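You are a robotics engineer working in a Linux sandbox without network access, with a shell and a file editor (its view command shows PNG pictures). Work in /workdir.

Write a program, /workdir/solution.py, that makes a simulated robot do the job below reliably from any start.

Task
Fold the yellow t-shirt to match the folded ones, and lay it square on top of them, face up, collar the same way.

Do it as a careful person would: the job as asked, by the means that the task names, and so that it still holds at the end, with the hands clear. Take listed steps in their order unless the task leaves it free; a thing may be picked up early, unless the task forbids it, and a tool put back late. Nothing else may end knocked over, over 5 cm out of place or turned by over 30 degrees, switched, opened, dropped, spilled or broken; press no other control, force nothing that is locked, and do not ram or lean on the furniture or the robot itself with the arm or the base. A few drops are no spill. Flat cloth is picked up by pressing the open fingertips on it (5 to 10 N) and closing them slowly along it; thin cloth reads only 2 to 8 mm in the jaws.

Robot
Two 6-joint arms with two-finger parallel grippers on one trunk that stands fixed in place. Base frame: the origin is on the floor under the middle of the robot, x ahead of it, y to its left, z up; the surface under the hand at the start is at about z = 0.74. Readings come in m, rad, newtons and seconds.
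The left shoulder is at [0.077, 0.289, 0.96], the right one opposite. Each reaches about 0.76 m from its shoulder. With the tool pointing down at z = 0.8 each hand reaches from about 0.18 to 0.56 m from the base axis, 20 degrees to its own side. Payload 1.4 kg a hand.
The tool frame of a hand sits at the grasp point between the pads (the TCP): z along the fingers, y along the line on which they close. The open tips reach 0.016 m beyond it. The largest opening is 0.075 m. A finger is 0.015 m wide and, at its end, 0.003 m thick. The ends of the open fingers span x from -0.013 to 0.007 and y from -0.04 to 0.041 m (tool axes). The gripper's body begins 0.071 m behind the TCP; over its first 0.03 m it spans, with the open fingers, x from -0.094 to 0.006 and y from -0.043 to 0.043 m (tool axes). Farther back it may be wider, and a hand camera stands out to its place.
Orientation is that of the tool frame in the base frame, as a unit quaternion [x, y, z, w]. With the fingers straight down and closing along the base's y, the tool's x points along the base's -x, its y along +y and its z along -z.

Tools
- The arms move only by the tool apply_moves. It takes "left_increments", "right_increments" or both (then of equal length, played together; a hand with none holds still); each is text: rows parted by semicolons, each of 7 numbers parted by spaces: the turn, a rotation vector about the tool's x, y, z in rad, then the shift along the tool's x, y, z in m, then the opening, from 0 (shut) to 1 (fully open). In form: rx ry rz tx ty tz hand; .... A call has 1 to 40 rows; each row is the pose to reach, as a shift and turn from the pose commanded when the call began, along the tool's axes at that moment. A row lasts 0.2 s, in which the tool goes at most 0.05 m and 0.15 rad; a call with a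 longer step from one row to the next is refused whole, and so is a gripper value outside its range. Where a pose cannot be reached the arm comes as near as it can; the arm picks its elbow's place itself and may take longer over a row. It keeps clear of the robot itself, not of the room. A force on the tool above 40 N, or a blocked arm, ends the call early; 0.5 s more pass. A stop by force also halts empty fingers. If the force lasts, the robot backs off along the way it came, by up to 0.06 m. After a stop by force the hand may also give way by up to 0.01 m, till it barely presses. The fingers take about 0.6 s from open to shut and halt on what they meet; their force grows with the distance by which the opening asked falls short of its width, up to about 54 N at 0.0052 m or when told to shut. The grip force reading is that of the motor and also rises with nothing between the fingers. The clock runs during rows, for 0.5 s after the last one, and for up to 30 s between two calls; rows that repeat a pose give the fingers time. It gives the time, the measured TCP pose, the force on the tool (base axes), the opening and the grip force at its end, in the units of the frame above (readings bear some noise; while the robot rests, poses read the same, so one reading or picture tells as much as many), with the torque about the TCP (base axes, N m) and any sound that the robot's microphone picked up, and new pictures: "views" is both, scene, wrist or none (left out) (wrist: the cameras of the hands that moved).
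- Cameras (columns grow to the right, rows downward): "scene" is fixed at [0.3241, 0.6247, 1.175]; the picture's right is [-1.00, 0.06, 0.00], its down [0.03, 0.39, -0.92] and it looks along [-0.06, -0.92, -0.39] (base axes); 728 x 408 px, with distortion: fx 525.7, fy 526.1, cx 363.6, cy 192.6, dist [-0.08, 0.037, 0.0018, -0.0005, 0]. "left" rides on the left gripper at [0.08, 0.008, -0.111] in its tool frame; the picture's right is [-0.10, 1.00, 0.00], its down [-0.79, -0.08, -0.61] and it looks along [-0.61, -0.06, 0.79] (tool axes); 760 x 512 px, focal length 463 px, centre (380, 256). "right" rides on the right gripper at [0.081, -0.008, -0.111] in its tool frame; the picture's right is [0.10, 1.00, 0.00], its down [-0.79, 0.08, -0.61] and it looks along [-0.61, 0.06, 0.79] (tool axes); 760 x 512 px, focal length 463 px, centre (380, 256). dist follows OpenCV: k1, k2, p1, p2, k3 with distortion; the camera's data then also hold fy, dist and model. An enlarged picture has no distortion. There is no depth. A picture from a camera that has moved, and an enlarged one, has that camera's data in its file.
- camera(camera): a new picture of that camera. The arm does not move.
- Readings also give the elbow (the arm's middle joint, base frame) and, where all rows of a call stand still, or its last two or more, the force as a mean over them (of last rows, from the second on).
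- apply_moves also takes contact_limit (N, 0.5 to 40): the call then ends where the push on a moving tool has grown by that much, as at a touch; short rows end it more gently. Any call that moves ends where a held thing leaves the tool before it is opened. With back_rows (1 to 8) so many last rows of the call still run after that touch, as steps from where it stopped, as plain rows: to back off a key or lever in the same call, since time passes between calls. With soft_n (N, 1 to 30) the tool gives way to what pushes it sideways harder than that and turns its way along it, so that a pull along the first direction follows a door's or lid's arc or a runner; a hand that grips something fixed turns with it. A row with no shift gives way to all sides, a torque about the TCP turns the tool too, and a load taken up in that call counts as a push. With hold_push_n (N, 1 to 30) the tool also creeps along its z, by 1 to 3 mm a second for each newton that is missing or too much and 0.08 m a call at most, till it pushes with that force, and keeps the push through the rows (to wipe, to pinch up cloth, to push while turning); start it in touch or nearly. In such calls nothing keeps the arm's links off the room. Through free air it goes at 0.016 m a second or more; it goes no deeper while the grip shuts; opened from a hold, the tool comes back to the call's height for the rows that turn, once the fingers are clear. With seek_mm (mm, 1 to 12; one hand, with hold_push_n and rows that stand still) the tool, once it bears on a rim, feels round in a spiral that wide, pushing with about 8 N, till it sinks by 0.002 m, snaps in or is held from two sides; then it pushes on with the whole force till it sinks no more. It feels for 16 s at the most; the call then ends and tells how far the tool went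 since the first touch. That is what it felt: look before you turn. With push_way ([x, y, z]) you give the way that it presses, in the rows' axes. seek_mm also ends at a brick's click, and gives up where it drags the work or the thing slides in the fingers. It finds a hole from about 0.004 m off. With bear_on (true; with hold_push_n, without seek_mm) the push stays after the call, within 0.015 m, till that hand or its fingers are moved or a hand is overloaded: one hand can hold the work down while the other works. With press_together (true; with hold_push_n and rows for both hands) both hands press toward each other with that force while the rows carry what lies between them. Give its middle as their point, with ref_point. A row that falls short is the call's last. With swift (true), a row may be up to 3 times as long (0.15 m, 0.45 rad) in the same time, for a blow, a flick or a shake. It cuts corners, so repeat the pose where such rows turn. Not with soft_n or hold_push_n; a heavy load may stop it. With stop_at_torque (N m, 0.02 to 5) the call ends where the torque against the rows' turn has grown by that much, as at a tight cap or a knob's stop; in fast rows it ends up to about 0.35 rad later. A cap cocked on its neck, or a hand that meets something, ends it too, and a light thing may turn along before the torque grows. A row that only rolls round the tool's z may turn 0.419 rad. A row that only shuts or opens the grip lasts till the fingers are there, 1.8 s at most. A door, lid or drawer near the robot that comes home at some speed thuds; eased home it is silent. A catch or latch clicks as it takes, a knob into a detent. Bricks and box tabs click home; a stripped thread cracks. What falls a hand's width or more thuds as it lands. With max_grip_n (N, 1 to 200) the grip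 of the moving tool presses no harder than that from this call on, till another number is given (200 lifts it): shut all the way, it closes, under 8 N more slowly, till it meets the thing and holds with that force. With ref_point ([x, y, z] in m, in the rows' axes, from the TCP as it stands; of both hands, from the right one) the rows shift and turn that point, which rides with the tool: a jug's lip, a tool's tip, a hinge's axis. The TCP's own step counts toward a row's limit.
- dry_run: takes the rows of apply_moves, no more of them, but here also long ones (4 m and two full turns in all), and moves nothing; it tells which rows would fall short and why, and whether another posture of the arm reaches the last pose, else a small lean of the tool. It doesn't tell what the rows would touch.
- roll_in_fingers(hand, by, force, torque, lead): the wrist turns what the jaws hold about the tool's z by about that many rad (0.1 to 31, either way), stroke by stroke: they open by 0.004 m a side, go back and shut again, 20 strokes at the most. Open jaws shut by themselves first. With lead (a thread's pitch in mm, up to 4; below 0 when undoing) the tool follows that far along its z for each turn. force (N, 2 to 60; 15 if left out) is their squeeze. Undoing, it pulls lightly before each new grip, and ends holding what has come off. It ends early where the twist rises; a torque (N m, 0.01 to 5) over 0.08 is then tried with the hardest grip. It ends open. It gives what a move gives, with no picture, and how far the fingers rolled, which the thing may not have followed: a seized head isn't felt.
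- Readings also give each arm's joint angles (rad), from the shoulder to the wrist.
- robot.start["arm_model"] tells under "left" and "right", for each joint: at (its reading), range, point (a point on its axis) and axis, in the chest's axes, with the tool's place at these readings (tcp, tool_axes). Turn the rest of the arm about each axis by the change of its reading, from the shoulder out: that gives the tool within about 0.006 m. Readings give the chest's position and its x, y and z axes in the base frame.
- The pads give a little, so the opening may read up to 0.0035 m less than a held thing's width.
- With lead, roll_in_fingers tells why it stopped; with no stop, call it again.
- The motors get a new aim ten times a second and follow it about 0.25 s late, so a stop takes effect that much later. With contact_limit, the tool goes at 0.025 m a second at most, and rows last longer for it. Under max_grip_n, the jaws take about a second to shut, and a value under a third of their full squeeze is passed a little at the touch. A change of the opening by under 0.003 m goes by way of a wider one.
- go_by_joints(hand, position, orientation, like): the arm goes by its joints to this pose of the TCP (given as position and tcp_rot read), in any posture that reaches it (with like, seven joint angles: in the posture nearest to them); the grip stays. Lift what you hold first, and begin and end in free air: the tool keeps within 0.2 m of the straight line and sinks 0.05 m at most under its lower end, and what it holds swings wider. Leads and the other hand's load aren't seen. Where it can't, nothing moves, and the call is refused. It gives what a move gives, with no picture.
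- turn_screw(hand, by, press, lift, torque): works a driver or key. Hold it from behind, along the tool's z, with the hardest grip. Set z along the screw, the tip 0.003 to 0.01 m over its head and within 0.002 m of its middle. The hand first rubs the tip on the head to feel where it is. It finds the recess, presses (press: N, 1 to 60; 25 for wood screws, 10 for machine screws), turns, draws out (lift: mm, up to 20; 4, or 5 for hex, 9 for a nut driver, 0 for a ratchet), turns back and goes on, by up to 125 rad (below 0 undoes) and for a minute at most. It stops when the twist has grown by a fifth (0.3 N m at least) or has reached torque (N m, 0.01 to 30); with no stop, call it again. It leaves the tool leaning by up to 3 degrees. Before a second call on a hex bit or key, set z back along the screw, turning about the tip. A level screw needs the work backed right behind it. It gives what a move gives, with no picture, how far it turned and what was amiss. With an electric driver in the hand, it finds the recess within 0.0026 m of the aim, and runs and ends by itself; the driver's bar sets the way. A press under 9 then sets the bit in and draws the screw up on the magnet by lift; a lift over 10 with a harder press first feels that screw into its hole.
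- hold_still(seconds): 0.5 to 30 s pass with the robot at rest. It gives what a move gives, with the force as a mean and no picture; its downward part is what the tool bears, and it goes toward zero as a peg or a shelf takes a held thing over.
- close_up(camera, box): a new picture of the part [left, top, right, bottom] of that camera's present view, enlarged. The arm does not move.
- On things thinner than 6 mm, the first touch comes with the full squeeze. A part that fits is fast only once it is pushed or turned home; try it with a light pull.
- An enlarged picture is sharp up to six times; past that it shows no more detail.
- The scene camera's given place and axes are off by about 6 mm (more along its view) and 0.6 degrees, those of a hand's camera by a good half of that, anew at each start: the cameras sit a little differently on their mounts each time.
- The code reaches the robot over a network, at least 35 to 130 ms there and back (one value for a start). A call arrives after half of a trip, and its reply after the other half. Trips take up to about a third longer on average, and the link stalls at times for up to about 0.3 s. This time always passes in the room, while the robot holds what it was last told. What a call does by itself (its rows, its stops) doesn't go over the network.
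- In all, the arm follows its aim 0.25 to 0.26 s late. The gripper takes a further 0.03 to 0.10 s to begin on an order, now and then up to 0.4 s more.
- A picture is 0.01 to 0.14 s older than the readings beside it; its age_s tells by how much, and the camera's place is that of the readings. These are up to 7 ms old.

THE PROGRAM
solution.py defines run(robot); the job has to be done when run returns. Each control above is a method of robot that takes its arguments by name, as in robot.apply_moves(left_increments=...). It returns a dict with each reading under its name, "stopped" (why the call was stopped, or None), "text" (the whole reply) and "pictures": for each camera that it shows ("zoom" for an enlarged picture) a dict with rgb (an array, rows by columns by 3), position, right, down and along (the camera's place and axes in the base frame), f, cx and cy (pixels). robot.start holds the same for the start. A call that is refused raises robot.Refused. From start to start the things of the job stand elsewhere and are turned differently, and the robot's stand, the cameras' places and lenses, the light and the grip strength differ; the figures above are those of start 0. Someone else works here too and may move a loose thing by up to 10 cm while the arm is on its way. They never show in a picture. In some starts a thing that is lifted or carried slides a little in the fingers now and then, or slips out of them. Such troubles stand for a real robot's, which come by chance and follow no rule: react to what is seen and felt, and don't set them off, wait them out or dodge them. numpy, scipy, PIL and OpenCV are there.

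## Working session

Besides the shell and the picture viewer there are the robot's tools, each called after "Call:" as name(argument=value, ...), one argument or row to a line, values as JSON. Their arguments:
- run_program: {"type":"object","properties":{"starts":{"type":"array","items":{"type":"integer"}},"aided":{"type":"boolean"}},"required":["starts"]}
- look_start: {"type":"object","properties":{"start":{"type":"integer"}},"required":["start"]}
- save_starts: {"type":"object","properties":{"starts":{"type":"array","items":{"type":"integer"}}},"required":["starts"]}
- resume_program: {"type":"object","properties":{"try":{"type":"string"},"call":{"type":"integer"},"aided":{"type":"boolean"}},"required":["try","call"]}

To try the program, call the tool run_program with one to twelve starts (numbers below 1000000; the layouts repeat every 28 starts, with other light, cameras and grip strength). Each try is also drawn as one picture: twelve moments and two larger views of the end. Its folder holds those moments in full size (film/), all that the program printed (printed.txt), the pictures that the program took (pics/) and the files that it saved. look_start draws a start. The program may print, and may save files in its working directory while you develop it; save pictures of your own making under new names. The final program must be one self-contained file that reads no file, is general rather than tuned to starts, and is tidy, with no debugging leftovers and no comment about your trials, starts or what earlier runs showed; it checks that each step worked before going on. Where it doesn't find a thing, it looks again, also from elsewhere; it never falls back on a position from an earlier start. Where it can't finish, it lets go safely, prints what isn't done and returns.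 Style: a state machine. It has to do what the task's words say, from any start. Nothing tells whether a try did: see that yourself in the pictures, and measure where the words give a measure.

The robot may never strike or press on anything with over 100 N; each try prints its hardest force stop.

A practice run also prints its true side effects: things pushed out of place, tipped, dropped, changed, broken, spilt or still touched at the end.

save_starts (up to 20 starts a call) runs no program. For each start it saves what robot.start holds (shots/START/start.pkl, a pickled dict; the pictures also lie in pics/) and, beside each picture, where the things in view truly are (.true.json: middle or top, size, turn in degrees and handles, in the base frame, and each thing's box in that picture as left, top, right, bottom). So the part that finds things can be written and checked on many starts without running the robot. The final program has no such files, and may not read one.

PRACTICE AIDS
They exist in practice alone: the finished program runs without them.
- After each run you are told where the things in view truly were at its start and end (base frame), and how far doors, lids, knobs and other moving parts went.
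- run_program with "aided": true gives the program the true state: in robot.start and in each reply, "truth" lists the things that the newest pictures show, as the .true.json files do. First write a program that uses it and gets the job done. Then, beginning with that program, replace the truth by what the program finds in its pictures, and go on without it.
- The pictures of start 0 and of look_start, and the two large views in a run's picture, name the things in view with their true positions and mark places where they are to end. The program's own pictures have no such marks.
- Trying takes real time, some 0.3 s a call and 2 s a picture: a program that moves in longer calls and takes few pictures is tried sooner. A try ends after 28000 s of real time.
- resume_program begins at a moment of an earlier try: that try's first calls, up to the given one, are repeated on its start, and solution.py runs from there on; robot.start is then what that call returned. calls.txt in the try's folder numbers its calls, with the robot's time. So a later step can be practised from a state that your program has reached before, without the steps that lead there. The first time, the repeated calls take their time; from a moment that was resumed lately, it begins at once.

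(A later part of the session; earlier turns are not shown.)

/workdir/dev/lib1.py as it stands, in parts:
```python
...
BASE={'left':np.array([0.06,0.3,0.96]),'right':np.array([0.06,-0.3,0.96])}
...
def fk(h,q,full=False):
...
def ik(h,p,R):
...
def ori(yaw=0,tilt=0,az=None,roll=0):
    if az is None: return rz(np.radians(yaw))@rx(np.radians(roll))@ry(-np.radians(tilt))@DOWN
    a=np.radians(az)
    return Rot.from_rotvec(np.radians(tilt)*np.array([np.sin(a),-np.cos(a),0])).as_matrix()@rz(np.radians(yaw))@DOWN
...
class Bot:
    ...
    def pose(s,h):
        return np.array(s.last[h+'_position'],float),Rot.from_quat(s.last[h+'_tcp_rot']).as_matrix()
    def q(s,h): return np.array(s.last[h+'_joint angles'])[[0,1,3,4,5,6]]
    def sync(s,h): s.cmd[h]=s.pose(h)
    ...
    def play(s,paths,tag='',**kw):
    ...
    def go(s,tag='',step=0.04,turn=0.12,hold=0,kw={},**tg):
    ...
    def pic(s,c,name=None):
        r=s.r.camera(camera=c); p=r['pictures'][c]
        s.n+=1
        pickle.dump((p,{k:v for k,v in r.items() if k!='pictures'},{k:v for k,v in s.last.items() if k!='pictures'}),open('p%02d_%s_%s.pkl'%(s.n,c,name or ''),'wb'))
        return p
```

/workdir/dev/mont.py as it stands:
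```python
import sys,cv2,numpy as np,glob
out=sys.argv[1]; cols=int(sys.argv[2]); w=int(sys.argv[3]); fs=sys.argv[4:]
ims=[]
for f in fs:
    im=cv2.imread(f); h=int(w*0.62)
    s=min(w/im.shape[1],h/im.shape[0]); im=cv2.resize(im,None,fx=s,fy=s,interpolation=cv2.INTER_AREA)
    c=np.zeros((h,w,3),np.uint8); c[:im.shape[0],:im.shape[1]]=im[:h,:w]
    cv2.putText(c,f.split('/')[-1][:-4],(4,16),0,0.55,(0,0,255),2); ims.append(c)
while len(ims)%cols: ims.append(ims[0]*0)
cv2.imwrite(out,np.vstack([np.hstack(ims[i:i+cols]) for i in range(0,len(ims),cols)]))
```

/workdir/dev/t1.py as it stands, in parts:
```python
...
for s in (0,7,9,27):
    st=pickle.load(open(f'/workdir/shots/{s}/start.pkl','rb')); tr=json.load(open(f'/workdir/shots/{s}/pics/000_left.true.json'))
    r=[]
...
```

```bash
cd /workdir; head -3 runs/005_start9/printed.txt; grep -B4 -A5 -m1 'stop=[^N]' runs/005_start9/printed.txt; echo; grep -A2 '^\[z' runs/005_start0/printed.txt; python3 - <<'E'
import pickle,numpy as np,sys
exec(open('dev/lib1.py').read())
for s in (0,27):
  L=pickle.load(open(f'runs/005_start{s}/log.pkl','rb'))
  for hh in ('left','right'):
    D=[];T=[]
    for tag,h,qc,q,p,R,F,M in L:
        if h!=hh: continue
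        J=fk(h,q,True)[2]; tau=J.T@np.r_[F,M]; D.append(qc-q);T.append(tau)
    D=np.array(D)[11:];T=np.array(T)[11:]
    print(s,hh,[np.polyfit(D[:,i],T[:,i],1).round(2) for i in range(6)],[np.corrcoef(D[:,i],T[:,i])[0,1].round(2) for i in range(6)]); print(np.abs(T).max(0))
E
```

```text
left [-0.0001 -0.0004 -0.0007  0.0012  0.0002 -0.0001]
right [ 0.0001 -0.0013  0.0003 -0.0006 -0.0016  0.0011]
[view] t=1.2 real=1.0 stop=None
    r p=[ 0.3253 -0.2125  0.7554] err=[ 5.3  2.5 15.4] rerr=[-0.3 -1.1  0.9] F=[-1.4, -0.4, 10.6] w=0.0223 gf=0.1
[z0.730] t=29.7 real=1.2 stop=None
    l p=[0.2818 0.2439 0.7542] err=[ 1.8  0.9 24.2] rerr=[ 0.7  0.2 -0.5] F=[-4.4, 1.2, 29.3] w=0.0221 gf=0.1
    r p=[ 0.3255 -0.2126  0.7548] err=[ 5.5  2.4 24.8] rerr=[-0.1 -1.   0.7] F=[-4.5, -1.8, 20.4] w=0.0223 gf=0.2
[z0.720] t=31.1 real=1.0 stop=stopped in row 4 (left hand): the force on the tool passed its limit at 43 N (the readings are from after the stop); the commanded pose is now the measured one
    TEXT stops so far: 1, the hardest at 43 N
    TEXT stopped in row 4 (left hand): the force on the tool passed its limit at 43 N (the readings are from after the stop); the commanded pose is now the measured one
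    l p=[0.283  0.2432 0.7549] err=[ 3.   0.2 34.9] rerr=[ 0.8  0.5 -0.5] F=[-0.8, -0.2, 4.6] w=0.0221 gf=0.0
    r p=[ 0.3256 -0.2125  0.7556] err=[ 5.6  2.5 35.6] rerr=[ 0.1 -0.3  0.8] F=[-0.4, -0.6, 4.0] w=0.0226 gf=0.2
[z0.730] t=32.6 real=1.1 stop=None

[z0.770] t=27.2 real=1.3 stop=None
    l p=[0.2832 0.2065 0.7741] err=[ 3.2 -0.5  4.1] rerr=[ 0.3 -0.9 -0.9] F=[-0.6, -0.7, 3.0] w=0.0218 gf=0.1
    r p=[ 0.3244 -0.2518  0.7766] err=[ 4.4 -0.8  6.6] rerr=[-0.3 -1.1  0.7] F=[0.1, 0.4, 1.9] w=0.0232 gf=0.1
[z0.760] t=28.6 real=1.3 stop=None
    l p=[0.2839 0.2065 0.7641] err=[ 3.9 -0.5  4.1] rerr=[ 0.3 -0.9 -0.9] F=[0.9, -1.2, 3.0] w=0.0218 gf=0.0
    r p=[ 0.3255 -0.2514  0.7662] err=[ 5.5 -0.4  6.2] rerr=[-0.3 -1.3  0.7] F=[0.2, -0.5, 3.8] w=0.0232 gf=0.1
[z0.750] t=30.4 real=1.0 stop=None
    l p=[0.2838 0.2066 0.7563] err=[ 3.8 -0.4  6.3] rerr=[ 0.3 -0.7 -0.9] F=[0.8, -0.9, 6.2] w=0.0223 gf=0.2
    r p=[ 0.325  -0.2514  0.7569] err=[ 5.  -0.4  6.9] rerr=[-0.3 -1.1  0.7] F=[0.6, 0.4, 3.5] w=0.0232 gf=0.1
[z0.740] t=31.8 real=1.0 stop=None
    l p=[0.2838 0.2065 0.7559] err=[ 3.8 -0.5 15.9] rerr=[ 0.3 -0.7 -0.9] F=[-1.5, 0.7, 14.9] w=0.0221 gf=0.1
    r p=[ 0.3251 -0.251   0.755 ] err=[ 5.1  0.  15. ] rerr=[-0.3 -1.1  0.7] F=[-1.7, -1.3, 12.3] w=0.0224 gf=0.0
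[z0.730] t=33.2 real=1.2 stop=None
    l p=[0.2838 0.2064 0.7553] err=[ 3.8 -0.6 25.3] rerr=[-0.2 -0.2 -0.7] F=[-3.1, 2.5, 27.2] w=0.0218 gf=0.0
    r p=[ 0.3254 -0.2514  0.7545] err=[ 5.4 -0.4 24.5] rerr=[-0.2 -0.9  0.6] F=[-3.4, -1.5, 21.0] w=0.0223 gf=0.1
[z0.720] t=34.7 real=1.3 stop=None
    l p=[0.2822 0.2065 0.7531] err=[ 2.2 -0.5 33.1] rerr=[-0.2  0.9 -0.9] F=[-2.4, 3.0, 35.7] w=0.0218 gf=0.0
    r p=[ 0.3253 -0.2509  0.7536] err=[ 5.3  0.1 33.6] rerr=[-0.1 -0.3  0.7] F=[-3.3, -0.8, 30.3] w=0.0228 gf=0.0
[z0.730] t=36.4 real=1.2 stop=None
    l p=[0.2838 0.2063 0.7554] err=[ 3.8 -0.7 25.4] rerr=[-0.3  0.5 -0.8] F=[-0.6, 1.9, 27.1] w=0.0217 gf=0.0
    r p=[ 0.3254 -0.2509  0.7544] err=[ 5.4  0.1 24.4] rerr=[ 0.  -0.3  0.7] F=[-0.5, -0.6, 20.8] w=0.0228 gf=0.0
[z0.745] t=37.8 real=1.2 stop=None
    l p=[0.2835 0.2064 0.756 ] err=[ 3.5 -0.6 11. ] rerr=[-0.5  0.  -0.8] F=[5.1, -0.7, 11.5] w=0.0221 gf=0.1
    r p=[ 0.3254 -0.2507  0.755 ] err=[ 5.4  0.3 10. ] rerr=[ 0.  -0.3  0.7] F=[3.7, -0.6, 9.2] w=0.0228 gf=0.0
[z0.760] t=39.2 real=1.0 stop=None
    l p=[0.2827 0.2062 0.7566] err=[ 2.7 -0.8 -3.4] rerr=[-0.5  0.  -0.7] F=[4.9, -0.4, -3.5] w=0.0220 gf=0.1
    r p=[ 0.3239 -0.2511  0.756 ] err=[ 3.9 -0.1 -4. ] rerr=[ 0.  -0.2  0.7] F=[6.8, 0.0, -3.8] w=0.0228 gf=0.1
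[z0.790] t=41.4 real=1.3 stop=None
    l p=[0.2734 0.2095 0.7816] err=[-6.6  2.5 -8.4] rerr=[-0.1  1.3 -0.6] F=[0.5, 1.2, -3.6] w=0.0220 gf=0.1
    r p=[ 0.3144 -0.2528  0.7822] err=[-5.6 -1.8 -7.8] rerr=[-0.2  1.   0.6] F=[0.8, -0.2, -3.5] w=0.0228 gf=0.1
0 left [array([-40.71,  -0.06]), array([-57.93,  -0.64]), array([-80.31,  -0.5 ]), array([-14.19,  -0.32]), array([ 2.41, -0.12]), array([-9.69,  0.07])] [np.float64(-0.9), np.float64(-0.92), np.float64(-0.9), np.float64(-0.64), np.float64(0.08), np.float64(-0.88)]
[0.518  7.3568 3.2252 2.2166 0.4316 0.2469]
0 right [array([-38.77,  -0.08]), array([-52.43,  -0.5 ]), array([-79.49,  -0.44]), array([-16.56,  -0.36]), array([ 5.16, -0.01]), array([-9.18,  0.03])] [np.float64(-0.8), np.float64(-0.89), np.float64(-0.87), np.float64(-0.59), np.float64(0.11), np.float64(-0.86)]
[0.3688 6.8982 2.6047 2.009  0.2891 0.2032]
27 left [array([-38.5,  -0.1]), array([-52.64,  -0.47]), array([-84.61,  -0.55]), array([-15.12,  -0.28]), array([ 0.01, -0.09]), array([-8.51,  0.01])] [np.float64(-0.8), np.float64(-0.85), np.float64(-0.88), np.float64(-0.52), np.float64(0.0), np.float64(-0.69)]
[0.7141 6.6578 3.2095 2.0679 0.4893 0.2557]
27 right [array([-36.9 ,   0.08]), array([-47.44,  -0.81]), array([-83.41,  -0.43]), array([-17.17,  -0.54]), array([-15.4 ,   0.07]), array([-9.19,  0.  ])] [np.float64(-0.73), np.float64(-0.85), np.float64(-0.85), np.float64(-0.58), np.float64(-0.07), np.float64(-0.85)]
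[0.6081 6.7809 3.1095 2.1499 0.2548 0.1509]
```

```bash
cd /workdir/dev; cat > t4.py <<'E'
from geo import *
import glob,sys
from scipy.spatial.transform import Rotation as Rot
from scipy.optimize import least_squares
from scipy.sparse import lil_matrix
exec(open('lib1.py').read())
def edges(p):
    hsv=cv2.cvtColor(cv2.GaussianBlur(p['rgb'],(3,3),0),cv2.COLOR_RGB2HSV).astype(int)
    H,S,V=hsv[...,0],hsv[...,1],hsv[...,2]
    y=((H>=18)&(H<=33)&(S>110)&(V>70)).astype(np.uint8)
    y=cv2.morphologyEx(y,cv2.MORPH_OPEN,np.ones((3,3))); y=cv2.morphologyEx(y,cv2.MORPH_CLOSE,np.ones((5,5)))
    grey=cv2.dilate(cv2.morphologyEx((S<60).astype(np.uint8),cv2.MORPH_OPEN,np.ones((3,3))),np.ones((9,9)))
    cs=[c[:,0] for c in cv2.findContours(y,cv2.RETR_EXTERNAL,cv2.CHAIN_APPROX_NONE)[0] if cv2.contourArea(c)>300]
    c=np.vstack(cs); h,w=y.shape
    c=c[(c[:,0]>2)&(c[:,0]<w-3)&(c[:,1]>2)&(c[:,1]<h-3)]; c=c[grey[c[:,1],c[:,0]]==0]
    return c[::6]+0.5
def poly(t):
    h=np.r_[[[0,0.1665]],t[:10].reshape(5,2)]
    return np.r_[h,[[t[10],0.028],[t[10],-0.028]],h[::-1]*[1,-1]]
def dist(P,Q):
    A=Q;B=np.roll(Q,-1,0);d=B-A
    t=np.clip(((P[:,None]-A)*d).sum(-1)/(d*d).sum(-1),0,1); r=P[:,None]-A-t[...,None]*d
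    D=np.linalg.norm(r,axis=-1); k=D.argmin(1); i=np.arange(len(P))
    return D[i,k]*np.sign(r[i,k,0]*d[k,1]-r[i,k,1]*d[k,0])
t0=np.array([0.285,0.1665,0.255,0.21,0.345,0.252,0.405,0.145,0.445,0.058,0.43])
for s in (0,9,27):
    tr=json.load(open(f'/workdir/shots/{s}/pics/000_left.true.json'))['things'][0]; C=np.array(tr['corners'])[:,:2]
    O=C[:2].mean(0); u=C[2:].mean(0)-O; u/=np.linalg.norm(u); v=np.array([-u[1],u[0]])
    V=[]
    for f in sorted(glob.glob(f'/workdir/runs/005_start{s}/p*.pkl'))[:20]:
        p,r,L=pickle.load(open(f,'rb')); h=f.split('_')[-2]; e=edges(p)
        Rc=np.array([p['right'],p['down'],p['along']]).T
        ray=np.c_[(e-[p['cx'],p['cy']])/p['f'],np.ones(len(e))]@Rc.T
        V.append((h,np.array(L[h+'_position']),np.array(p['position']),ray,np.array(L[h+'_joint angles'])[[0,1,3,4,5,6]],Rot.from_quat(L[h+'_tcp_rot']).as_matrix()))
    def res(x,view,t):
        h,tcp,c,ray,q,_=view; R=Rot.from_rotvec(x[:3]).as_matrix(); c=tcp+R@(c-tcp)+x[3:6]; d=ray@R.T
        k=(0.742-c[2])/d[:,2]; P=(c+d*k[:,None])[:,:2]-O
        return dist(np.c_[P@u,P@v],poly(t))/k*463
    t=t0.copy(); X=[np.zeros(6) for _ in V]
    for it,fs in enumerate((20,3,1.5,1.5,1.5)):
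        for i,w in enumerate(V):
            X[i]=least_squares(lambda x:np.r_[res(x,w,t),x[3:]/0.004*2],X[i],loss='soft_l1',f_scale=fs,x_scale=0.01).x
        if it: t=least_squares(lambda t:np.concatenate([res(x,w,t) for x,w in zip(X,V)]),t,loss='soft_l1',f_scale=fs,x_scale=0.01).x
    print(s,t.round(3)); t0=t
    for hh in ('left','right'):
      for x,w in zip(X,V):
        if w[0]==hh: print(w[0][0],w[4].round(2),'rot',np.degrees(x[:3]).round(1),'tool',np.degrees(w[5].T@x[:3]).round(1),'d',(x[3:]*1000).round(0),'res %.1f'%np.median(np.abs(res(x,w,t))))
E
python3 t4.py
```

```text
0 [97462.777  -391.985     0.225     0.186     0.342     0.26      0.394     0.17      0.443     0.051     0.431]
l [0.64 0.32 1.38 1.43 1.57 0.63] rot [ 0.4 -0.9  0. ] tool [-0.4 -0.9 -0. ] d [14. -2. -2.] res 0.5
l [0.76 0.17 1.77 1.23 1.57 0.75] rot [ 1.  -1.7  0.2] tool [-1.  -1.7 -0.3] d [ 2. -5. -0.] res 0.5
l [0.64 0.03 1.92 1.21 1.57 0.22] rot [ 1.1 -2.1  0.1] tool [-1.8 -1.5 -0.1] d [ 0. -5. -0.] res 0.3
l [0.76 0.22 2.   0.91 1.57 0.74] rot [ 0.  -2.1 -0.1] tool [-0.  -2.1  0.1] d [ 2. -2. -4.] res 0.4
l [0.56 0.56 1.53 1.03 1.58 0.58] rot [ 1.1 -0.4  0.4] tool [-1.1 -0.4 -0.4] d [ 9. -6.  2.] res 0.8
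l [0.43 0.53 1.62 0.68 1.6  0.09] rot [ 8.3 69.3 16.5] tool [  9.1  68.1 -20.5] d [208. -24. -13.] res 5.3
l [0.34 0.65 1.55 0.35 1.58 0.01] rot [-0.4 -2.1 -1.1] tool [ 0.3 -2.1  1.1] d [-6.  5. -1.] res 0.8
l [ 0.35  0.16  1.86  1.11  1.56 -0.85] rot [ 1.3 -1.7 -0.4] tool [-2.   0.6  0.5] d [ 5. -4.  2.] res 0.5
l [0.56 0.23 1.77 1.13 1.56 0.98] rot [ 0.6 -1.4 -0.1] tool [ 0.1 -1.5  0.2] d [ 8. -2. -2.] res 0.4
l [0.62 0.09 1.31 1.25 1.7  0.26] rot [ 0.3 -0.6  1.5] tool [-1.2 -0.5 -1.1] d [ 8. -4. -0.] res 0.7
r [0.53 0.23 1.51 1.41 1.56 0.54] rot [-0.4  1.1 -0.4] tool [0.4 1.1 0.4] d [10.  2. -1.] res 0.4
r [0.63 0.05 1.89 1.23 1.56 0.62] rot [-1.   0.4 -0.7] tool [1.  0.4 0.8] d [0. 2. 1.] res 0.4
r [ 0.48 -0.07  2.01  1.21  1.57  0.06] rot [-0.5  0.1 -0.5] tool [0.4 0.3 0.5] d [-1.  1. -1.] res 0.4
r [0.63 0.12 2.12 0.9  1.56 0.61] rot [-0.6  0.3 -0.7] tool [0.5 0.3 0.7] d [ 1. -1. -0.] res 0.5
r [0.45 0.47 1.68 0.98 1.57 0.46] rot [ -1.6  35.1 -20.4] tool [ 2.2 34.8 20.8] d [148.  -3.  34.] res 5.1
r [ 0.32  0.47  1.71  0.65  1.57 -0.01] rot [-0.6  3.  -0.2] tool [-0.4  3.   0.3] d [7. 1. 4.] res 1.3
r [ 0.24  0.6   1.63  0.33  1.52 -0.08] rot [ 0.7 -0.3  0.9] tool [-0.9 -0.5 -0.4] d [-12. -12.  -1.] res 0.7
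r [ 0.2   0.1   1.91  1.12  1.56 -1.  ] rot [-0.4  1.4  0.4] tool [-1.2  0.9 -0.4] d [ 9. -0.  5.] res 1.2
r [0.42 0.16 1.85 1.12 1.56 0.84] rot [-0.4  0.8 -0.3] tool [0.7 0.5 0.3] d [5. 1. 2.] res 0.5
r [ 0.48 -0.    1.41  1.23  1.64  0.14] rot [-0.6  1.3 -1.3] tool [0.7 1.4 1. ] d [ 5.  2. -2.] res 0.5
9 [32188.035  -145.635     0.223     0.186     0.341     0.262     0.395     0.167     0.442     0.049     0.431]
l [0.56 0.23 1.49 1.43 1.57 0.55] rot [-6.2 -2.2 -0.1] tool [ 6.2 -2.3  0.1] d [  5. -16.  -5.] res 0.4
l [0.67 0.08 1.87 1.21 1.57 0.66] rot [-5.6 -1.7  0.1] tool [ 5.6 -1.8  0. ] d [ -3. -22.  -1.] res 0.4
l [ 0.53 -0.04  1.99  1.19  1.57  0.11] rot [-5.9 -2.8 -0.2] tool [ 4.3 -4.9  0.2] d [ -3. -20.  -4.] res 0.5
l [0.67 0.14 2.1  0.89 1.57 0.65] rot [-5.9 -1.8  0. ] tool [ 5.9 -1.9 -0.1] d [ -4. -20.   0.] res 0.4
l [0.48 0.5  1.63 0.99 1.58 0.5 ] rot [-5.8 -2.4  0.3] tool [ 5.8 -2.3 -0.4] d [  5. -16.  -2.] res 0.6
l [0.35 0.49 1.68 0.66 1.58 0.01] rot [-4.1 -2.  -0.3] tool [ 3.1 -3.3 -0.7] d [  4. -15.   7.] res 0.9
l [ 0.27  0.61  1.61  0.34  1.54 -0.05] rot [-4.9 -4.4 -3.8] tool [ 4.8 -5.7  1.5] d [ 1. -1.  5.] res 0.6
l [ 0.24  0.12  1.9   1.1   1.56 -0.96] rot [-4.8 -4.4  0. ] tool [-2.3 -6.1  0. ] d [  1. -15.  -5.] res 0.5
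l [0.46 0.18 1.84 1.12 1.56 0.87] rot [-5.8 -2.9 -0.2] tool [ 6.4 -0.3  0.2] d [  3. -16.   2.] res 0.4
l [0.52 0.02 1.39 1.23 1.66 0.17] rot [-5.1 -1.9  9. ] tool [-0.7 -3.5 -9.9] d [ 1. -5. -1.] res 4.4
r [0.61 0.3  1.41 1.43 1.56 0.6 ] rot [ 0.  -0.5  0.8] tool [-0.  -0.5 -0.8] d [ 6. -0. -0.] res 0.4
r [0.72 0.14 1.8  1.22 1.56 0.71] rot [-0.9 -0.7  0.5] tool [ 0.9 -0.7 -0.5] d [-2.  3.  4.] res 0.4
r [0.61 0.   1.94 1.21 1.56 0.18] rot [-0.1 -1.3  0.9] tool [ 0.6 -1.1 -0.9] d [-2.  1.  2.] res 0.4
r [0.73 0.2  2.03 0.9  1.56 0.72] rot [-0.1 -1.1  0.6] tool [ 0.2 -1.1 -0.6] d [-2. -1.  2.] res 0.4
r [0.54 0.52 1.58 1.02 1.56 0.55] rot [  1.7  56.1 -11. ] tool [-1.3 55.9 11.9] d [232.  15.  97.] res 2.3
r [0.4  0.52 1.64 0.67 1.59 0.06] rot [ -2.3  23.6 -10.3] tool [-2.2 23.1 11.5] d [75.  7. 17.] res 4.5
r [ 0.32  0.64  1.56  0.36  1.56 -0.02] rot [ 0.3 -0.1  1.9] tool [-1.3 -0.3 -1.4] d [-3. -4. -1.] res 0.7
r [ 0.31  0.14  1.87  1.12  1.56 -0.89] rot [ 0.  -1.1  0.6] tool [ 1.  -0.4 -0.6] d [ 3. -1.  3.] res 1.1
r [0.51 0.21 1.79 1.13 1.56 0.94] rot [-0.4 -0.4  0.7] tool [ 0.2 -0.5 -0.7] d [-1.  2.  6.] res 0.3
r [0.58 0.07 1.33 1.25 1.68 0.23] rot [-0.2 -0.5 -0.1] tool [ 0.3 -0.4 -0.1] d [ 1. -2. -2.] res 0.7
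27 [72829.503  -312.687     0.225     0.19      0.341     0.263     0.396     0.165     0.443     0.048     0.432]
l [0.79 0.52 1.08 1.51 1.56 0.78] rot [ 0.5 -1.  -2.5] tool [-0.5 -1.   2.5] d [ 3. -4. -9.] res 0.4
l [0.91 0.38 1.5  1.29 1.56 0.89] rot [ 0.6 -1.  -2.3] tool [-0.7 -1.   2.2] d [  4.  -2. -10.] res 0.4
l [0.82 0.22 1.71 1.24 1.56 0.4 ] rot [ 9.1  7.4 -0.2] tool [-5.3 10.5  0.1] d [  5. -41. 123.] res 3.5
l [0.9  0.41 1.74 0.98 1.56 0.89] rot [-0.2 -1.4 -2.6] tool [ 0.2 -1.4  2.7] d [  6.   2. -12.] res 0.4
l [0.7  0.72 1.26 1.14 1.57 0.71] rot [ 2.1 -4.  -0.7] tool [-2.1 -4.   0.8] d [-48. -11.  -7.] res 2.8
l [0.58 0.67 1.4  0.78 1.63 0.23] rot [47.4 81.4  8.2] tool [-19.1  92.5  -3.2] d [ 312. -280.   24.] res 15.0
l [0.48 0.75 1.36 0.44 1.64 0.12] rot [ 2.6  0.7 -0.3] tool [-1.7  1.6  1.4] d [  1. -12.   1.] res 0.8
l [ 0.55  0.28  1.71  1.14  1.56 -0.65] rot [ 0.7 -0.4 -2.6] tool [-0.6  0.5  2.6] d [ 1. -2. -3.] res 1.0
l [0.72 0.39 1.55 1.19 1.56 1.15] rot [ 0.5 -0.5 -2.2] tool [-0.3 -0.6  2.2] d [ 4. -2. -3.] res 0.3
l [0.78 0.31 1.05 1.32 1.77 0.41] rot [ 1.  -0.5 -1.9] tool [-0.1 -0.1  2.1] d [ 7.  1. -6.] res 0.5
r [0.3  0.11 1.62 1.39 1.58 0.29] rot [-0.9 -1.  -2.6] tool [ 1.  -1.   2.6] d [ 6.  1. -8.] res 0.4
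r [ 0.38 -0.1   2.04  1.23  1.58  0.37] rot [-1.2 -0.8 -2.7] tool [ 1.2 -0.8  2.7] d [ 7.  2. -6.] res 0.4
r [ 0.2  -0.17  2.1   1.22  1.58 -0.22] rot [-1.2 -1.  -1.9] tool [ 1.5 -0.4  1.9] d [ 8.  2. -6.] res 0.8
r [ 0.39 -0.01  2.27  0.88  1.58  0.39] rot [-1.  -0.9 -2.7] tool [ 1.  -0.9  2.7] d [ 7.  1. -6.] res 0.4
r [0.26 0.38 1.82 0.93 1.58 0.27] rot [-1.  -0.7 -2.3] tool [ 1.1 -0.7  2.3] d [ 4.  3. -4.] res 0.4
r [ 0.13  0.38  1.82  0.62  1.51 -0.19] rot [-0.5 -0.  -2.9] tool [1.4 0.1 2.6] d [ 6.  5. -4.] res 0.7
r [ 0.08  0.57  1.68  0.32  1.43 -0.22] rot [ 0.1  0.5 -2.7] tool [1.2 0.5 2.4] d [2. 6. 0.] res 0.6
r [-0.06  0.09  1.93  1.11  1.55 -1.26] rot [-1.2 -1.  -2.2] tool [1.4 0.7 2.2] d [ 3.  5. -4.] res 0.5
r [0.18 0.09 1.94 1.11 1.56 0.61] rot [-0.9  0.2 -2.6] tool [ 0.8 -0.2  2.7] d [ 8.  1. -0.] res 0.4
r [ 0.22 -0.1   1.5   1.23  1.52 -0.09] rot [ 0.7  0.5 -2.3] tool [0.4 0.2 2.4] d [14. -1. -4.] res 0.5
```

```bash
cd /workdir; python3 - <<'E'
import pickle,numpy as np,sys
exec(open('dev/lib1.py').read())
np.set_printoptions(precision=2)
for s in (0,):
  L=pickle.load(open(f'runs/005_start{s}/log.pkl','rb'))
  for hh in ('left',):
    for tag,h,qc,q,p,R,F,M in L:
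        if h!=hh: continue
        J=fk(h,q,True)[2]; tau=J.T@np.r_[F,M]; print('%7s'%tag,(q-qc)*100,tau)
E
```

```text
   view [-0.29 -1.39  1.53 -2.3   0.32 -1.29] [-0.02  0.87  2.36  1.57  0.25 -0.28]
   view [-0.27  1.68 -0.87  1.83  0.22 -1.37] [-0.18 -0.44 -1.81 -1.18  0.05  0.03]
   view [ 0.38  1.57 -0.75  0.93  0.32  2.01] [ 0.12 -0.52 -1.98 -1.08 -0.21  0.24]
   view [-0.67 -1.3  -1.17  1.8   0.22 -1.97] [-0.29 -0.38 -0.45  0.03  0.18 -0.08]
   view [ 0.24 -1.55  1.08 -1.59  0.52  1.84] [ 0.3   0.95  2.68  1.88 -0.05 -0.11]
   view [ 0.56  2.73 -1.54  2.07  0.28  1.91] [ 0.45 -0.84 -2.99 -2.2  -0.19  0.15]
   view [ 0.28 -2.45  2.78  1.7   1.17  1.34] [ 0.44  0.75  2.7   2.03 -0.08  0.12]
   view [-0.85  1.82 -1.51 -1.47 -1.58  2.02] [-0.58 -0.37 -1.86 -1.47  0.28 -0.13]
   view [-0.41 -0.94  1.03 -1.25 -0.68 -2.04] [-0.3   0.5   1.37  0.8   0.28 -0.25]
   view [-1.01  1.22  2.05 -1.84 -1.2   2.36] [-0.55  1.31  1.49  0.51  0.12  0.03]
   over [ 0.53 -0.74 -0.63  0.81  1.02 -1.27] [ 0.11 -0.42 -0.4   0.05  0.   -0.06]
 z0.770 [ 0.53 -1.3  -0.58  0.62  1.02 -1.07] [ 0.15 -0.64 -0.47  0.13  0.02 -0.1 ]
 z0.760 [ 0.53 -1.38 -0.75  0.77  1.02 -1.07] [ 0.3  -0.8  -0.66 -0.   -0.2   0.03]
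 z0.750 [ 0.53 -2.08 -1.06  2.28  0.92 -1.07] [ 0.18 -1.31 -0.75  0.19 -0.11 -0.04]
 z0.740 [ 0.53 -5.49 -1.49  6.13  0.92 -1.07] [ 0.04 -3.09 -1.1   0.93 -0.22 -0.04]
 z0.730 [-0.17 -8.51 -2.26 10.5  -0.38 -1.57] [-0.27 -5.55 -1.56  1.86 -0.4  -0.08]
 z0.720 [ -0.37 -10.61  -3.45  15.2   -0.88  -1.97] [-0.48 -7.36 -2.41  2.22 -0.43 -0.15]
 z0.730 [-0.57 -7.81 -3.36 11.5  -0.88 -1.97] [-0.52 -6.45 -3.23  1.03 -0.26 -0.07]
 z0.745 [-0.57 -2.97 -2.2   4.81 -0.88 -1.97] [-0.19 -3.51 -3.16 -0.48 -0.16 -0.04]
 z0.760 [-0.37  1.72 -0.75 -1.13 -0.88 -1.57] [-0.25 -0.43 -2.   -1.4   0.14 -0.02]
 z0.790 [-0.37  2.46  2.07 -2.39 -0.88 -1.57] [-0.05  0.85  0.63 -0.14  0.1  -0.12]
      d [ 0.28 -0.34  1.85 -2.17 -0.88 -0.42] [ 0.13  0.7   1.44  0.69 -0.09 -0.02]
      d [ 1.15 -1.64  2.11 -1.82 -0.88  0.65] [ 0.49  0.56  2.    1.28 -0.38  0.04]
      d [ 0.28  1.06 -0.75 -0.57 -0.88 -0.42] [ 0.09 -0.48 -1.67 -1.12 -0.1   0.07]
      d [-0.37  2.06 -0.93  0.61 -0.88 -1.37] [-0.3  -0.32 -1.84 -1.31  0.16 -0.06]
      d [ 0.74  2.31 -0.91  0.75 -0.88  0.94] [ 0.27 -0.41 -1.99 -1.33 -0.32  0.25]
      d [ 0.92  2.26 -1.15  0.93 -0.88  1.12] [ 0.28 -0.43 -1.95 -1.29 -0.32  0.2 ]
      d [-1.16  1.41  0.09  0.35 -0.88 -1.86] [-0.41  0.08 -0.82 -0.7   0.3  -0.14]
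      d [-1.07  0.46  1.47  0.11 -0.88 -1.77] [-0.32  0.58  0.91  0.37  0.28 -0.16]
```

```bash
cd /workdir; cat >> dev/lib1.py <<'E'
import re,sys
START=int(re.search(r'start(\d+)',os.getcwd()).group(1)) if 'runs' in os.getcwd() else 0
if 'runs' in os.getcwd():
    _f=open('out.txt','w'); _p=print
    def print(*a): _p(*a,file=_f,flush=True)
K=np.array([80,80,80,10,10,10.]); FR=np.array([0.006,0.014,0.012,0.018,0.009,0.016])
ZT=0.74
def pressed(h,p,R,f):
    q,_=ik(h,p,R); J=fk(h,q,True)[2]; tau=-f*J[2]
    return fk(h,q+tau/K)
def reach(h,p,R,m=0.10):
    d=np.asarray(p)[:2]-BASE[h][:2]; d=d/np.linalg.norm(d)
    for t in np.radians(np.arange(0,80,1.)):
        Rt=Rot.from_rotvec(t*np.array([d[1],-d[0],0])).as_matrix()@R
        if ik(h,np.asarray(p),Rt)[1]>m: return Rt
    print('  !! no reach',h,p); return R
def tcp(tip,R): return np.asarray(tip,float)-R@[-0.003,0,0.016]
def shirt(robot):
    T=robot.start['truth']; T=T['things'] if isinstance(T,dict) else T
    C=np.array([t for t in T if 'yellow' in t['name']][0]['corners'])[:,:2]
    O=C[:2].mean(0); u=C[2:].mean(0)-O; u/=np.linalg.norm(u); v=np.array([-u[1],u[0]])
    return O,u,v
def pinch(b,tg,w=0.035,f=8,zs=ZT,n=6):
    g=w/0.075
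    b.go('over',hold=1,**{h:[(tcp([*xy,zs+0.06],R),reach(h,tcp([*xy,zs+0.06],R),R),g),(tcp([*xy,zs+0.02],R),R,g)] for h,(xy,R) in tg.items()})
    P={}
    for h,(xy,R) in tg.items():
        p=tcp([*xy,zs],R); pp=pressed(h,p,R,f+2)
        P[h]=[(p+[0,0,0.005],R,g),(p,R,g),(*pressed(h,p,R,f/2),g),(*pp,g),(*pp,g)]
        P[h]+=[(pp[0]+[0,0,-0.0002*(i+1)],pp[1],g*(1-(i+1)/n)) for i in range(n)]+[(pp[0]+[0,0,-0.0002*(n+1)],pp[1],0)]
    b.play(P,'pinch')
def carry(b,tag,path,step=0.03,hold=0,**kw):
    # path: {hand:[(tip,R)...]}; orientation leans as needed
    hs=list(path); out={h:[] for h in hs}
    for i in range(1,len(path[hs[0]])):
        n=max(1,int(np.ceil(max(max(np.linalg.norm(np.subtract(path[h][i][0],path[h][i-1][0]))/step,Rot.from_matrix(path[h][i][1]@path[h][i-1][1].T).magnitude()/0.1) for h in hs))))
        for h in hs:
            (p0,R0),(p1,R1)=path[h][i-1],path[h][i]; rv=Rot.from_matrix(R1@R0.T).as_rotvec()
            for k in range(1,n+1):
                tip=np.array(p0)+(np.array(p1)-p0)*k/n; R=Rot.from_rotvec(rv*k/n).as_matrix()@R0
                R=reach(h,tcp(tip,R),R); out[h].append((tcp(tip,R),R,b.grip[h]))
    res={h:[] for h in hs}; prev={h:b.cmd[h] for h in hs}
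    for i in range(len(out[hs[0]])):
        n=max(1,int(np.ceil(max(max(np.linalg.norm(out[h][i][0]-prev[h][0])/0.048,Rot.from_matrix(out[h][i][1]@prev[h][1].T).magnitude()/0.14) for h in hs))))
        for h in hs:
            p,R,g=out[h][i]; rv=Rot.from_matrix(R@prev[h][1].T).as_rotvec()
            res[h]+=[(prev[h][0]+(p-prev[h][0])*k/n,Rot.from_rotvec(rv*k/n).as_matrix()@prev[h][1],g) for k in range(1,n+1)]
            prev[h]=(p,R)
    for h in hs: res[h]+=[res[h][-1]]*hold
    return b.play(res,tag,**kw)
def pics(b,cs=('scene','left','right')):
    for c in cs: b.pic(c)
E
cat > dev/e3.py <<'E'
def run(robot):
    b=Bot(robot); O,u,v=shirt(robot); th=np.degrees(np.arctan2(u[1],u[0]))
    k=START//28
    w,uF,H,drag=[(0.035,0.395,0.35,0.04),(0.05,0.395,0.35,0.04),(0.025,0.37,0.35,0.08),(0.035,0.395,0.30,0.08),(0.035,0.37,0.35,0.0),(0.075,0.395,0.35,0.04)][k]
    vf=0.09
    pt={'left':O+uF*u+vf*v,'right':O+0.025*u+vf*v}
    R={'left':ori(th-10,35),'right':ori(th,-12)}
    b.go('up',left=((0.40,0.2,0.92),ori(-10,20),1),right=((0.28,0.0,0.92),ori(0,0),1))
    pinch(b,{h:(pt[h],R[h]) for h in pt},w=w)
    pics(b)
    def P(*a): return {h:[([*(pt[h]+d*v),ZT+z],R[h]) for d,z in a] for h in pt}
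    d1=0.09
    carry(b,'lift',P((0,0),(0,0.08),(0.02,0.18)))
    pics(b,['scene'])
    carry(b,'lift',P((0.02,0.18),(d1,H)),hold=1)
    pics(b)
    d2=d1-(H-0.17)-drag
    carry(b,'lay',P((d1,H),(d2,0.17)))
    pics(b)
    d3=d2+drag*0.5+0.185
    carry(b,'back',P((d2,0.17),(d2+drag*0.5+0.02,0.175),(d3-0.08,0.09)))
    pics(b,['scene'])
    carry(b,'back',P((d3-0.08,0.09),(d3-0.02,0.03),(d3,0.008)),step=0.02)
    pics(b)
    b.go('open',left=(None,None,w/0.075),right=(None,None,w/0.075),hold=1)
    carry(b,'away',P((d3,0.008),(d3,0.06)))
    b.go('look',left=((0.33,0.2,0.97),ori(-20,0),1),right=((0.28,-0.05,0.97),ori(10,0),1))
    pics(b)
E
cat dev/lib1.py dev/e3.py > solution.py
```

```text
(no output)
```

Call:
run_program(
  starts=[0,28,56,84,112,140],
  aided=true,
)

```text
start 0: the program ran to its end; ended at 23 s after 28 calls; force stops 0; side effects: none; picture: runs/006_start0/film.png
truly, at the start (base frame, m): yellow t-shirt middle [0.452, -0.015, 0.742]; folded teal t-shirt middle [0.319, 0.391, 0.771], turned -85.0 degrees; folded orange t-shirt middle [0.331, 0.399, 0.75], turned -88.0 degrees
truly, at the end (base frame, m): yellow t-shirt middle [0.446, 0.076, 0.745]; folded teal t-shirt middle [0.319, 0.391, 0.771], turned -85.0 degrees; folded orange t-shirt middle [0.331, 0.399, 0.75], turned -88.0 degrees

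start 28: the program ran to its end; ended at 25 s after 28 calls; force stops 0; side effects: none; picture: runs/006_start28/film.png
truly, at the start (base frame, m): yellow t-shirt middle [0.452, -0.015, 0.742]; folded teal t-shirt middle [0.319, 0.391, 0.771], turned -85.0 degrees; folded orange t-shirt middle [0.331, 0.399, 0.75], turned -88.0 degrees
truly, at the end (base frame, m): yellow t-shirt middle [0.448, 0.055, 0.748]; folded teal t-shirt middle [0.319, 0.391, 0.771], turned -85.0 degrees; folded orange t-shirt middle [0.331, 0.399, 0.75], turned -88.0 degrees

start 56: the program ran to its end; ended at 31 s after 28 calls; force stops 0; side effects: none; picture: runs/006_start56/film.png
truly, at the start (base frame, m): yellow t-shirt middle [0.452, -0.015, 0.742]; folded teal t-shirt middle [0.319, 0.391, 0.771], turned -85.0 degrees; folded orange t-shirt middle [0.331, 0.399, 0.75], turned -88.0 degrees
truly, at the end (base frame, m): yellow t-shirt middle [0.445, 0.097, 0.749]; folded teal t-shirt middle [0.319, 0.391, 0.771], turned -85.0 degrees; folded orange t-shirt middle [0.331, 0.399, 0.75], turned -88.0 degrees

start 84: the program ran to its end; ended at 27 s after 28 calls; force stops 0; side effects: none; picture: runs/006_start84/film.png
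truly, at the start (base frame, m): yellow t-shirt middle [0.452, -0.015, 0.742]; folded teal t-shirt middle [0.319, 0.391, 0.771], turned -85.0 degrees; folded orange t-shirt middle [0.331, 0.399, 0.75], turned -88.0 degrees
truly, at the end (base frame, m): yellow t-shirt middle [0.446, 0.08, 0.749]; folded teal t-shirt middle [0.319, 0.391, 0.771], turned -85.0 degrees; folded orange t-shirt middle [0.331, 0.399, 0.75], turned -88.0 degrees

start 112: the program ran to its end; ended at 31 s after 28 calls; force stops 0; side effects: none; picture: runs/006_start112/film.png
truly, at the start (base frame, m): yellow t-shirt middle [0.452, -0.015, 0.742]; folded teal t-shirt middle [0.319, 0.391, 0.771], turned -85.0 degrees; folded orange t-shirt middle [0.331, 0.399, 0.75], turned -88.0 degrees
truly, at the end (base frame, m): yellow t-shirt middle [0.449, 0.095, 0.747]; folded teal t-shirt middle [0.319, 0.391, 0.771], turned -85.0 degrees; folded orange t-shirt middle [0.331, 0.399, 0.75], turned -88.0 degrees

start 140: the program ran to its end; ended at 30 s after 28 calls; force stops 0; side effects: none; picture: runs/006_start140/film.png
truly, at the start (base frame, m): yellow t-shirt middle [0.452, -0.015, 0.742]; folded teal t-shirt middle [0.318, 0.391, 0.771], turned -85.0 degrees; folded orange t-shirt middle [0.331, 0.399, 0.75], turned -88.0 degrees
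truly, at the end (base frame, m): yellow t-shirt middle [0.442, 0.075, 0.748]; folded teal t-shirt middle [0.318, 0.391, 0.771], turned -85.0 degrees; folded orange t-shirt middle [0.331, 0.399, 0.75], turned -88.0 degrees
```

```bash
cd /workdir; cat runs/006_start0/out.txt; grep -h -A2 -E 'pinch|away' runs/006_start*/out.txt
```

```text
[up] t=1.4 real=1.4 stop=None
    l p=[0.3923 0.197  0.9151] err=[-7.7 -3.  -4.9] rerr=[0.2 3.3 1.9] F=[6.5, -2.3, 0.5] w=0.0749 gf=0.1
    r p=[ 0.2738 -0.0074  0.9231] err=[-6.2 -7.4  3.1] rerr=[0.  1.  1.7] F=[-5.9, -5.5, -1.7] w=0.0752 gf=0.0
[over] t=4.1 real=2.0 stop=None
    l p=[0.6011 0.0844 0.7831] err=[ 0.7538  0.8782 11.7143] rerr=[-0.5 -0.1 -0.6] F=[-0.9, 2.1, 2.5] w=0.0350 gf=0.2
    r p=[0.2492 0.0657 0.7873] err=[ 6.604  -0.7856 11.0259] rerr=[ 0.7 -1.3  0.3] F=[-0.7, -1.3, 2.8] w=0.0348 gf=0.0
[pinch] t=8.7 real=59.6 stop=None
    l p=[0.5986 0.0849 0.7541] err=[ 48.4689 -17.9514  61.3772] rerr=[ -4.1 -10.8   0.1] F=[-2.8, 2.5, 11.7] w=0.0029 gf=51.1
    r p=[0.2504 0.0682 0.7619] err=[ 2.8725 11.6878 35.402 ] rerr=[ 3.2  0.9 -0. ] F=[-0.3, -1.4, 12.0] w=0.0032 gf=50.4
[lift] t=11.2 real=29.5 stop=None
    TEXT right hand out of reach, approached as far as the arm can: row 7 (row 7: the arm would meet the other arm; short by 0.004 m and 0.0 rad)
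    l p=[0.5977 0.09   0.8604] err=[ -1.8076 -13.5042 -70.9857] rerr=[0.4 0.9 0. ] F=[-1.4, -0.8, -2.0] w=0.0029 gf=51.4
    r p=[0.249  0.0749 0.8659] err=[  7.967  -10.0277 -70.3039] rerr=[-5.7  2.1  0.4] F=[2.1, -1.0, -2.8] w=0.0028 gf=50.7
[lift] t=12.3 real=13.7 stop=None
    TEXT right hand out of reach, approached as far as the arm can: row 1 (row 1: the arm would meet the other arm; short by 0.011 m and 0.035 rad)
    l p=[0.596  0.0997 0.8782] err=[   1.7738  -74.296  -220.0466] rerr=[ 3.8 15.6  0.3] F=[-0.5, -0.6, -3.7] w=0.0029 gf=51.5
    r p=[0.2473 0.0763 0.8785] err=[  12.2269  -70.5378 -224.2469] rerr=[-36.1  13.5  -0.2] F=[1.5, -0.4, -4.5] w=0.0028 gf=50.0
[lay] t=13.7 real=15.1 stop=None
    TEXT left hand out of reach, approached as far as the arm can: row 1 (row 1: the arm would meet the other arm; short by 0.013 m and 0.017 rad)
    l p=[0.5929 0.0982 0.8819] err=[-10.713  143.1777 -36.3642] rerr=[ 8.8 15.  -0.2] F=[-8.8, 3.8, -4.1] w=0.0029 gf=51.1
    r p=[0.2427 0.0617 0.884 ] err=[ -5.3471 125.1001 -42.2741] rerr=[-3.4  0.8  0. ] F=[-1.9, -2.4, -3.0] w=0.0028 gf=49.6
[back] t=15.0 real=12.6 stop=None
    TEXT right hand out of reach, approached as far as the arm can: row 1 (row 1: the arm would meet the other arm; short by 0.015 m and 0.0 rad)
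    l p=[0.5973 0.1022 0.9089] err=[-3.2559 23.6738 67.5143] rerr=[ 1.   1.9 -0.1] F=[-11.9, 3.6, -1.6] w=0.0029 gf=51.4
    r p=[0.244  0.0638 0.8909] err=[ 1.1943  2.31   44.6259] rerr=[-3.4  0.1  0.3] F=[-3.4, -6.1, -2.6] w=0.0028 gf=49.9
[back] t=17.2 real=29.0 stop=None
    l p=[0.5832 0.1925 0.8064] err=[-14.0014  34.0442  47.0143] rerr=[2.3 5.6 0.5] F=[10.0, -3.3, -1.9] w=0.0029 gf=51.2
    r p=[0.2414 0.132  0.8118] err=[ 1.9488 -9.4196 47.5259] rerr=[-3.3 -0.4  0.5] F=[-6.9, -12.6, 0.8] w=0.0028 gf=49.9
[open] t=18.9 real=13.8 stop=None
    l p=[0.5859 0.1917 0.8073] err=[-11.3014  33.2442  47.9143] rerr=[2.2 5.  0.2] F=[11.5, -3.2, -1.5] w=0.0349 gf=0.1
    r p=[0.2409 0.1317 0.8138] err=[ 1.4488 -9.7196 49.5259] rerr=[-3.5 -0.1  0.4] F=[-2.8, -7.4, 0.4] w=0.0349 gf=0.1
[away] t=19.8 real=0.9 stop=None
    TEXT right hand out of reach, approached as far as the arm can: row 1 (row 1: joint 4 at its end (1 is at the shoulder); short by 0.027 m and 0.0 rad)
    l p=[0.5863 0.1918 0.824 ] err=[-10.9014  33.3442  12.6143] rerr=[2.  4.5 0.2] F=[-1.0, -0.2, -4.2] w=0.0349 gf=0.0
    r p=[0.2409 0.1317 0.8138] err=[ 1.5558 -9.4565 -2.4745] rerr=[-4.4  0.2  0.4] F=[-2.9, -6.8, 1.4] w=0.0349 gf=0.0
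[look] t=22.0 real=2.1 stop=None
    TEXT left hand out of reach, approached as far as the arm can: row 8 (row 8: joint 4 at its end (1 is at the shoulder); short by 0.008 m and 0.017 rad)
    l p=[0.345  0.2318 1.0075] err=[15.  31.8 37.5] rerr=[2.1 1.7 1.7] F=[-1.1, 0.6, -2.4] w=0.0750 gf=0.1
    r p=[ 0.282  -0.0325  0.9722] err=[ 2.  17.5  2.2] rerr=[-4.   1.3 -1.2] F=[4.6, 6.0, 3.1] w=0.0750 gf=0.2
[pinch] t=8.7 real=59.6 stop=None
    l p=[0.5986 0.0849 0.7541] err=[ 48.4689 -17.9514  61.3772] rerr=[ -4.1 -10.8   0.1] F=[-2.8, 2.5, 11.7] w=0.0029 gf=51.1
    r p=[0.2504 0.0682 0.7619] err=[ 2.8725 11.6878 35.402 ] rerr=[ 3.2  0.9 -0. ] F=[-0.3, -1.4, 12.0] w=0.0032 gf=50.4
--
[away] t=19.8 real=0.9 stop=None
    TEXT right hand out of reach, approached as far as the arm can: row 1 (row 1: joint 4 at its end (1 is at the shoulder); short by 0.027 m and 0.0 rad)
    l p=[0.5863 0.1918 0.824 ] err=[-10.9014  33.3442  12.6143] rerr=[2.  4.5 0.2] F=[-1.0, -0.2, -4.2] w=0.0349 gf=0.0
--
[pinch] t=11.9 real=96.5 stop=None
    l p=[0.5724 0.0836 0.7539] err=[ 46.2583 -18.8399  57.2696] rerr=[ -4.3 -10.2  -0.1] F=[-2.6, 1.1, 11.9] w=0.0049 gf=5.9
    r p=[0.2497 0.0686 0.762 ] err=[ 2.1725 12.0878 35.502 ] rerr=[ 3.1  1.1 -0.3] F=[1.7, 2.2, 12.3] w=0.0053 gf=7.1
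--
[away] t=28.1 real=10.5 stop=None
    l p=[0.5654 0.1779 0.7961] err=[ -5.9847   0.51   -15.2857] rerr=[0.2 1.2 0.4] F=[-0.9, -0.7, -3.6] w=0.0353 gf=0.1
    r p=[0.2438 0.1591 0.8053] err=[  5.8019  -0.7148 -10.9013] rerr=[-0.2 -0.7  0.3] F=[7.6, 10.7, -1.1] w=0.0348 gf=0.1
--
[pinch] t=12.9 real=113.6 stop=None
    l p=[0.5984 0.083  0.7541] err=[ 48.2689 -19.8514  61.3772] rerr=[ -4.5 -10.5  -0. ] F=[0.1, -0.1, 11.1] w=0.0061 gf=26.2
    r p=[0.2496 0.0682 0.7618] err=[ 2.0725 11.6878 35.302 ] rerr=[ 3.3  0.9 -0. ] F=[-1.1, -2.7, 12.1] w=0.0038 gf=54.2
--
[away] t=27.5 real=10.8 stop=None
    l p=[0.6009 0.1514 0.7611] err=[  3.6986  -7.0558 -50.2857] rerr=[-1.1  0.1  0.1] F=[9.2, -2.5, -3.5] w=0.0748 gf=0.1
    r p=[0.2397 0.1147 0.7689] err=[  0.3558 -26.4565 -47.3745] rerr=[-5.4  4.6 -0.4] F=[7.9, 4.6, 4.6] w=0.0747 gf=0.1
--
[pinch] t=8.2 real=58.5 stop=None
    l p=[0.5982 0.0843 0.7541] err=[ 48.0689 -18.5514  61.3772] rerr=[ -4.5 -10.5  -0.1] F=[-4.6, 2.0, 11.5] w=0.0037 gf=46.6
    r p=[0.2499 0.0684 0.7618] err=[ 2.3725 11.8878 35.302 ] rerr=[ 3.4  1.  -0.1] F=[-1.8, -4.2, 13.0] w=0.0032 gf=38.2
--
[away] t=22.9 real=9.5 stop=None
    l p=[0.5961 0.1467 0.7691] err=[ -1.1014 -11.7558 -42.2857] rerr=[-1.1  0.7 -0.1] F=[4.1, -1.7, -2.7] w=0.0495 gf=0.0
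    r p=[0.2416 0.114  0.7667] err=[  2.2558 -27.1565 -49.5745] rerr=[-5.7  2.9 -0.4] F=[9.3, 8.9, 1.8] w=0.0497 gf=0.0
--
[pinch] t=12.5 real=105.3 stop=None
    l p=[0.573  0.0847 0.7539] err=[ 46.8583 -17.7399  57.2696] rerr=[ -3.9 -10.4  -0.1] F=[-0.7, 1.1, 12.3] w=0.0031 gf=27.0
    r p=[0.2481 0.0685 0.762 ] err=[ 0.5725 11.9878 35.502 ] rerr=[ 3.   1.4 -0. ] F=[-1.2, -1.6, 12.6] w=0.0022 gf=54.2
--
[away] t=28.8 real=0.8 stop=None
    TEXT right hand out of reach, approached as far as the arm can: row 1 (row 1: joint 4 at its end (1 is at the shoulder); short by 0.009 m and 0.0 rad)
    l p=[0.5602 0.1847 0.8266] err=[-12.862   47.2748  15.2143] rerr=[4.2 5.  0.5] F=[0.8, -0.6, -3.8] w=0.0248 gf=0.0
--
[pinch] t=8.9 real=55.3 stop=None
    l p=[0.5987 0.0845 0.7539] err=[ 48.5689 -18.3514  61.1772] rerr=[ -4.3 -10.7  -0.2] F=[-0.1, -0.4, 11.8] w=0.0030 gf=53.8
    r p=[0.2499 0.0674 0.7619] err=[ 2.3725 10.8878 35.402 ] rerr=[ 3.1  1.  -0.2] F=[1.9, -0.4, 13.1] w=0.0031 gf=54.0
--
[away] t=24.5 real=10.7 stop=None
    l p=[0.5975 0.1761 0.7759] err=[  1.5566 -12.3295 -35.4857] rerr=[-1.2  0.2 -0.3] F=[6.1, -1.9, -2.9] w=0.0352 gf=0.0
    r p=[0.238 0.132 0.767] err=[  0.6082 -37.2732 -49.1371] rerr=[-9.3  3.9  0.1] F=[1.4, -1.4, 0.2] w=0.0349 gf=0.2
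```

```bash
cd /workdir; grep -c 'other arm' runs/006_start*/out.txt; python3 dev/mont.py dev/m.png 3 520 runs/006_start0/pics/00[4-9]_*.png runs/006_start0/pics/*scene.png runs/006_start112/pics/*scene.png; ls runs/006_start0/pics/*.png | wc -l
```

```text
runs/006_start0/out.txt:4
runs/006_start112/out.txt:0
runs/006_start140/out.txt:2
runs/006_start28/out.txt:1
runs/006_start56/out.txt:1
runs/006_start84/out.txt:1
20
```

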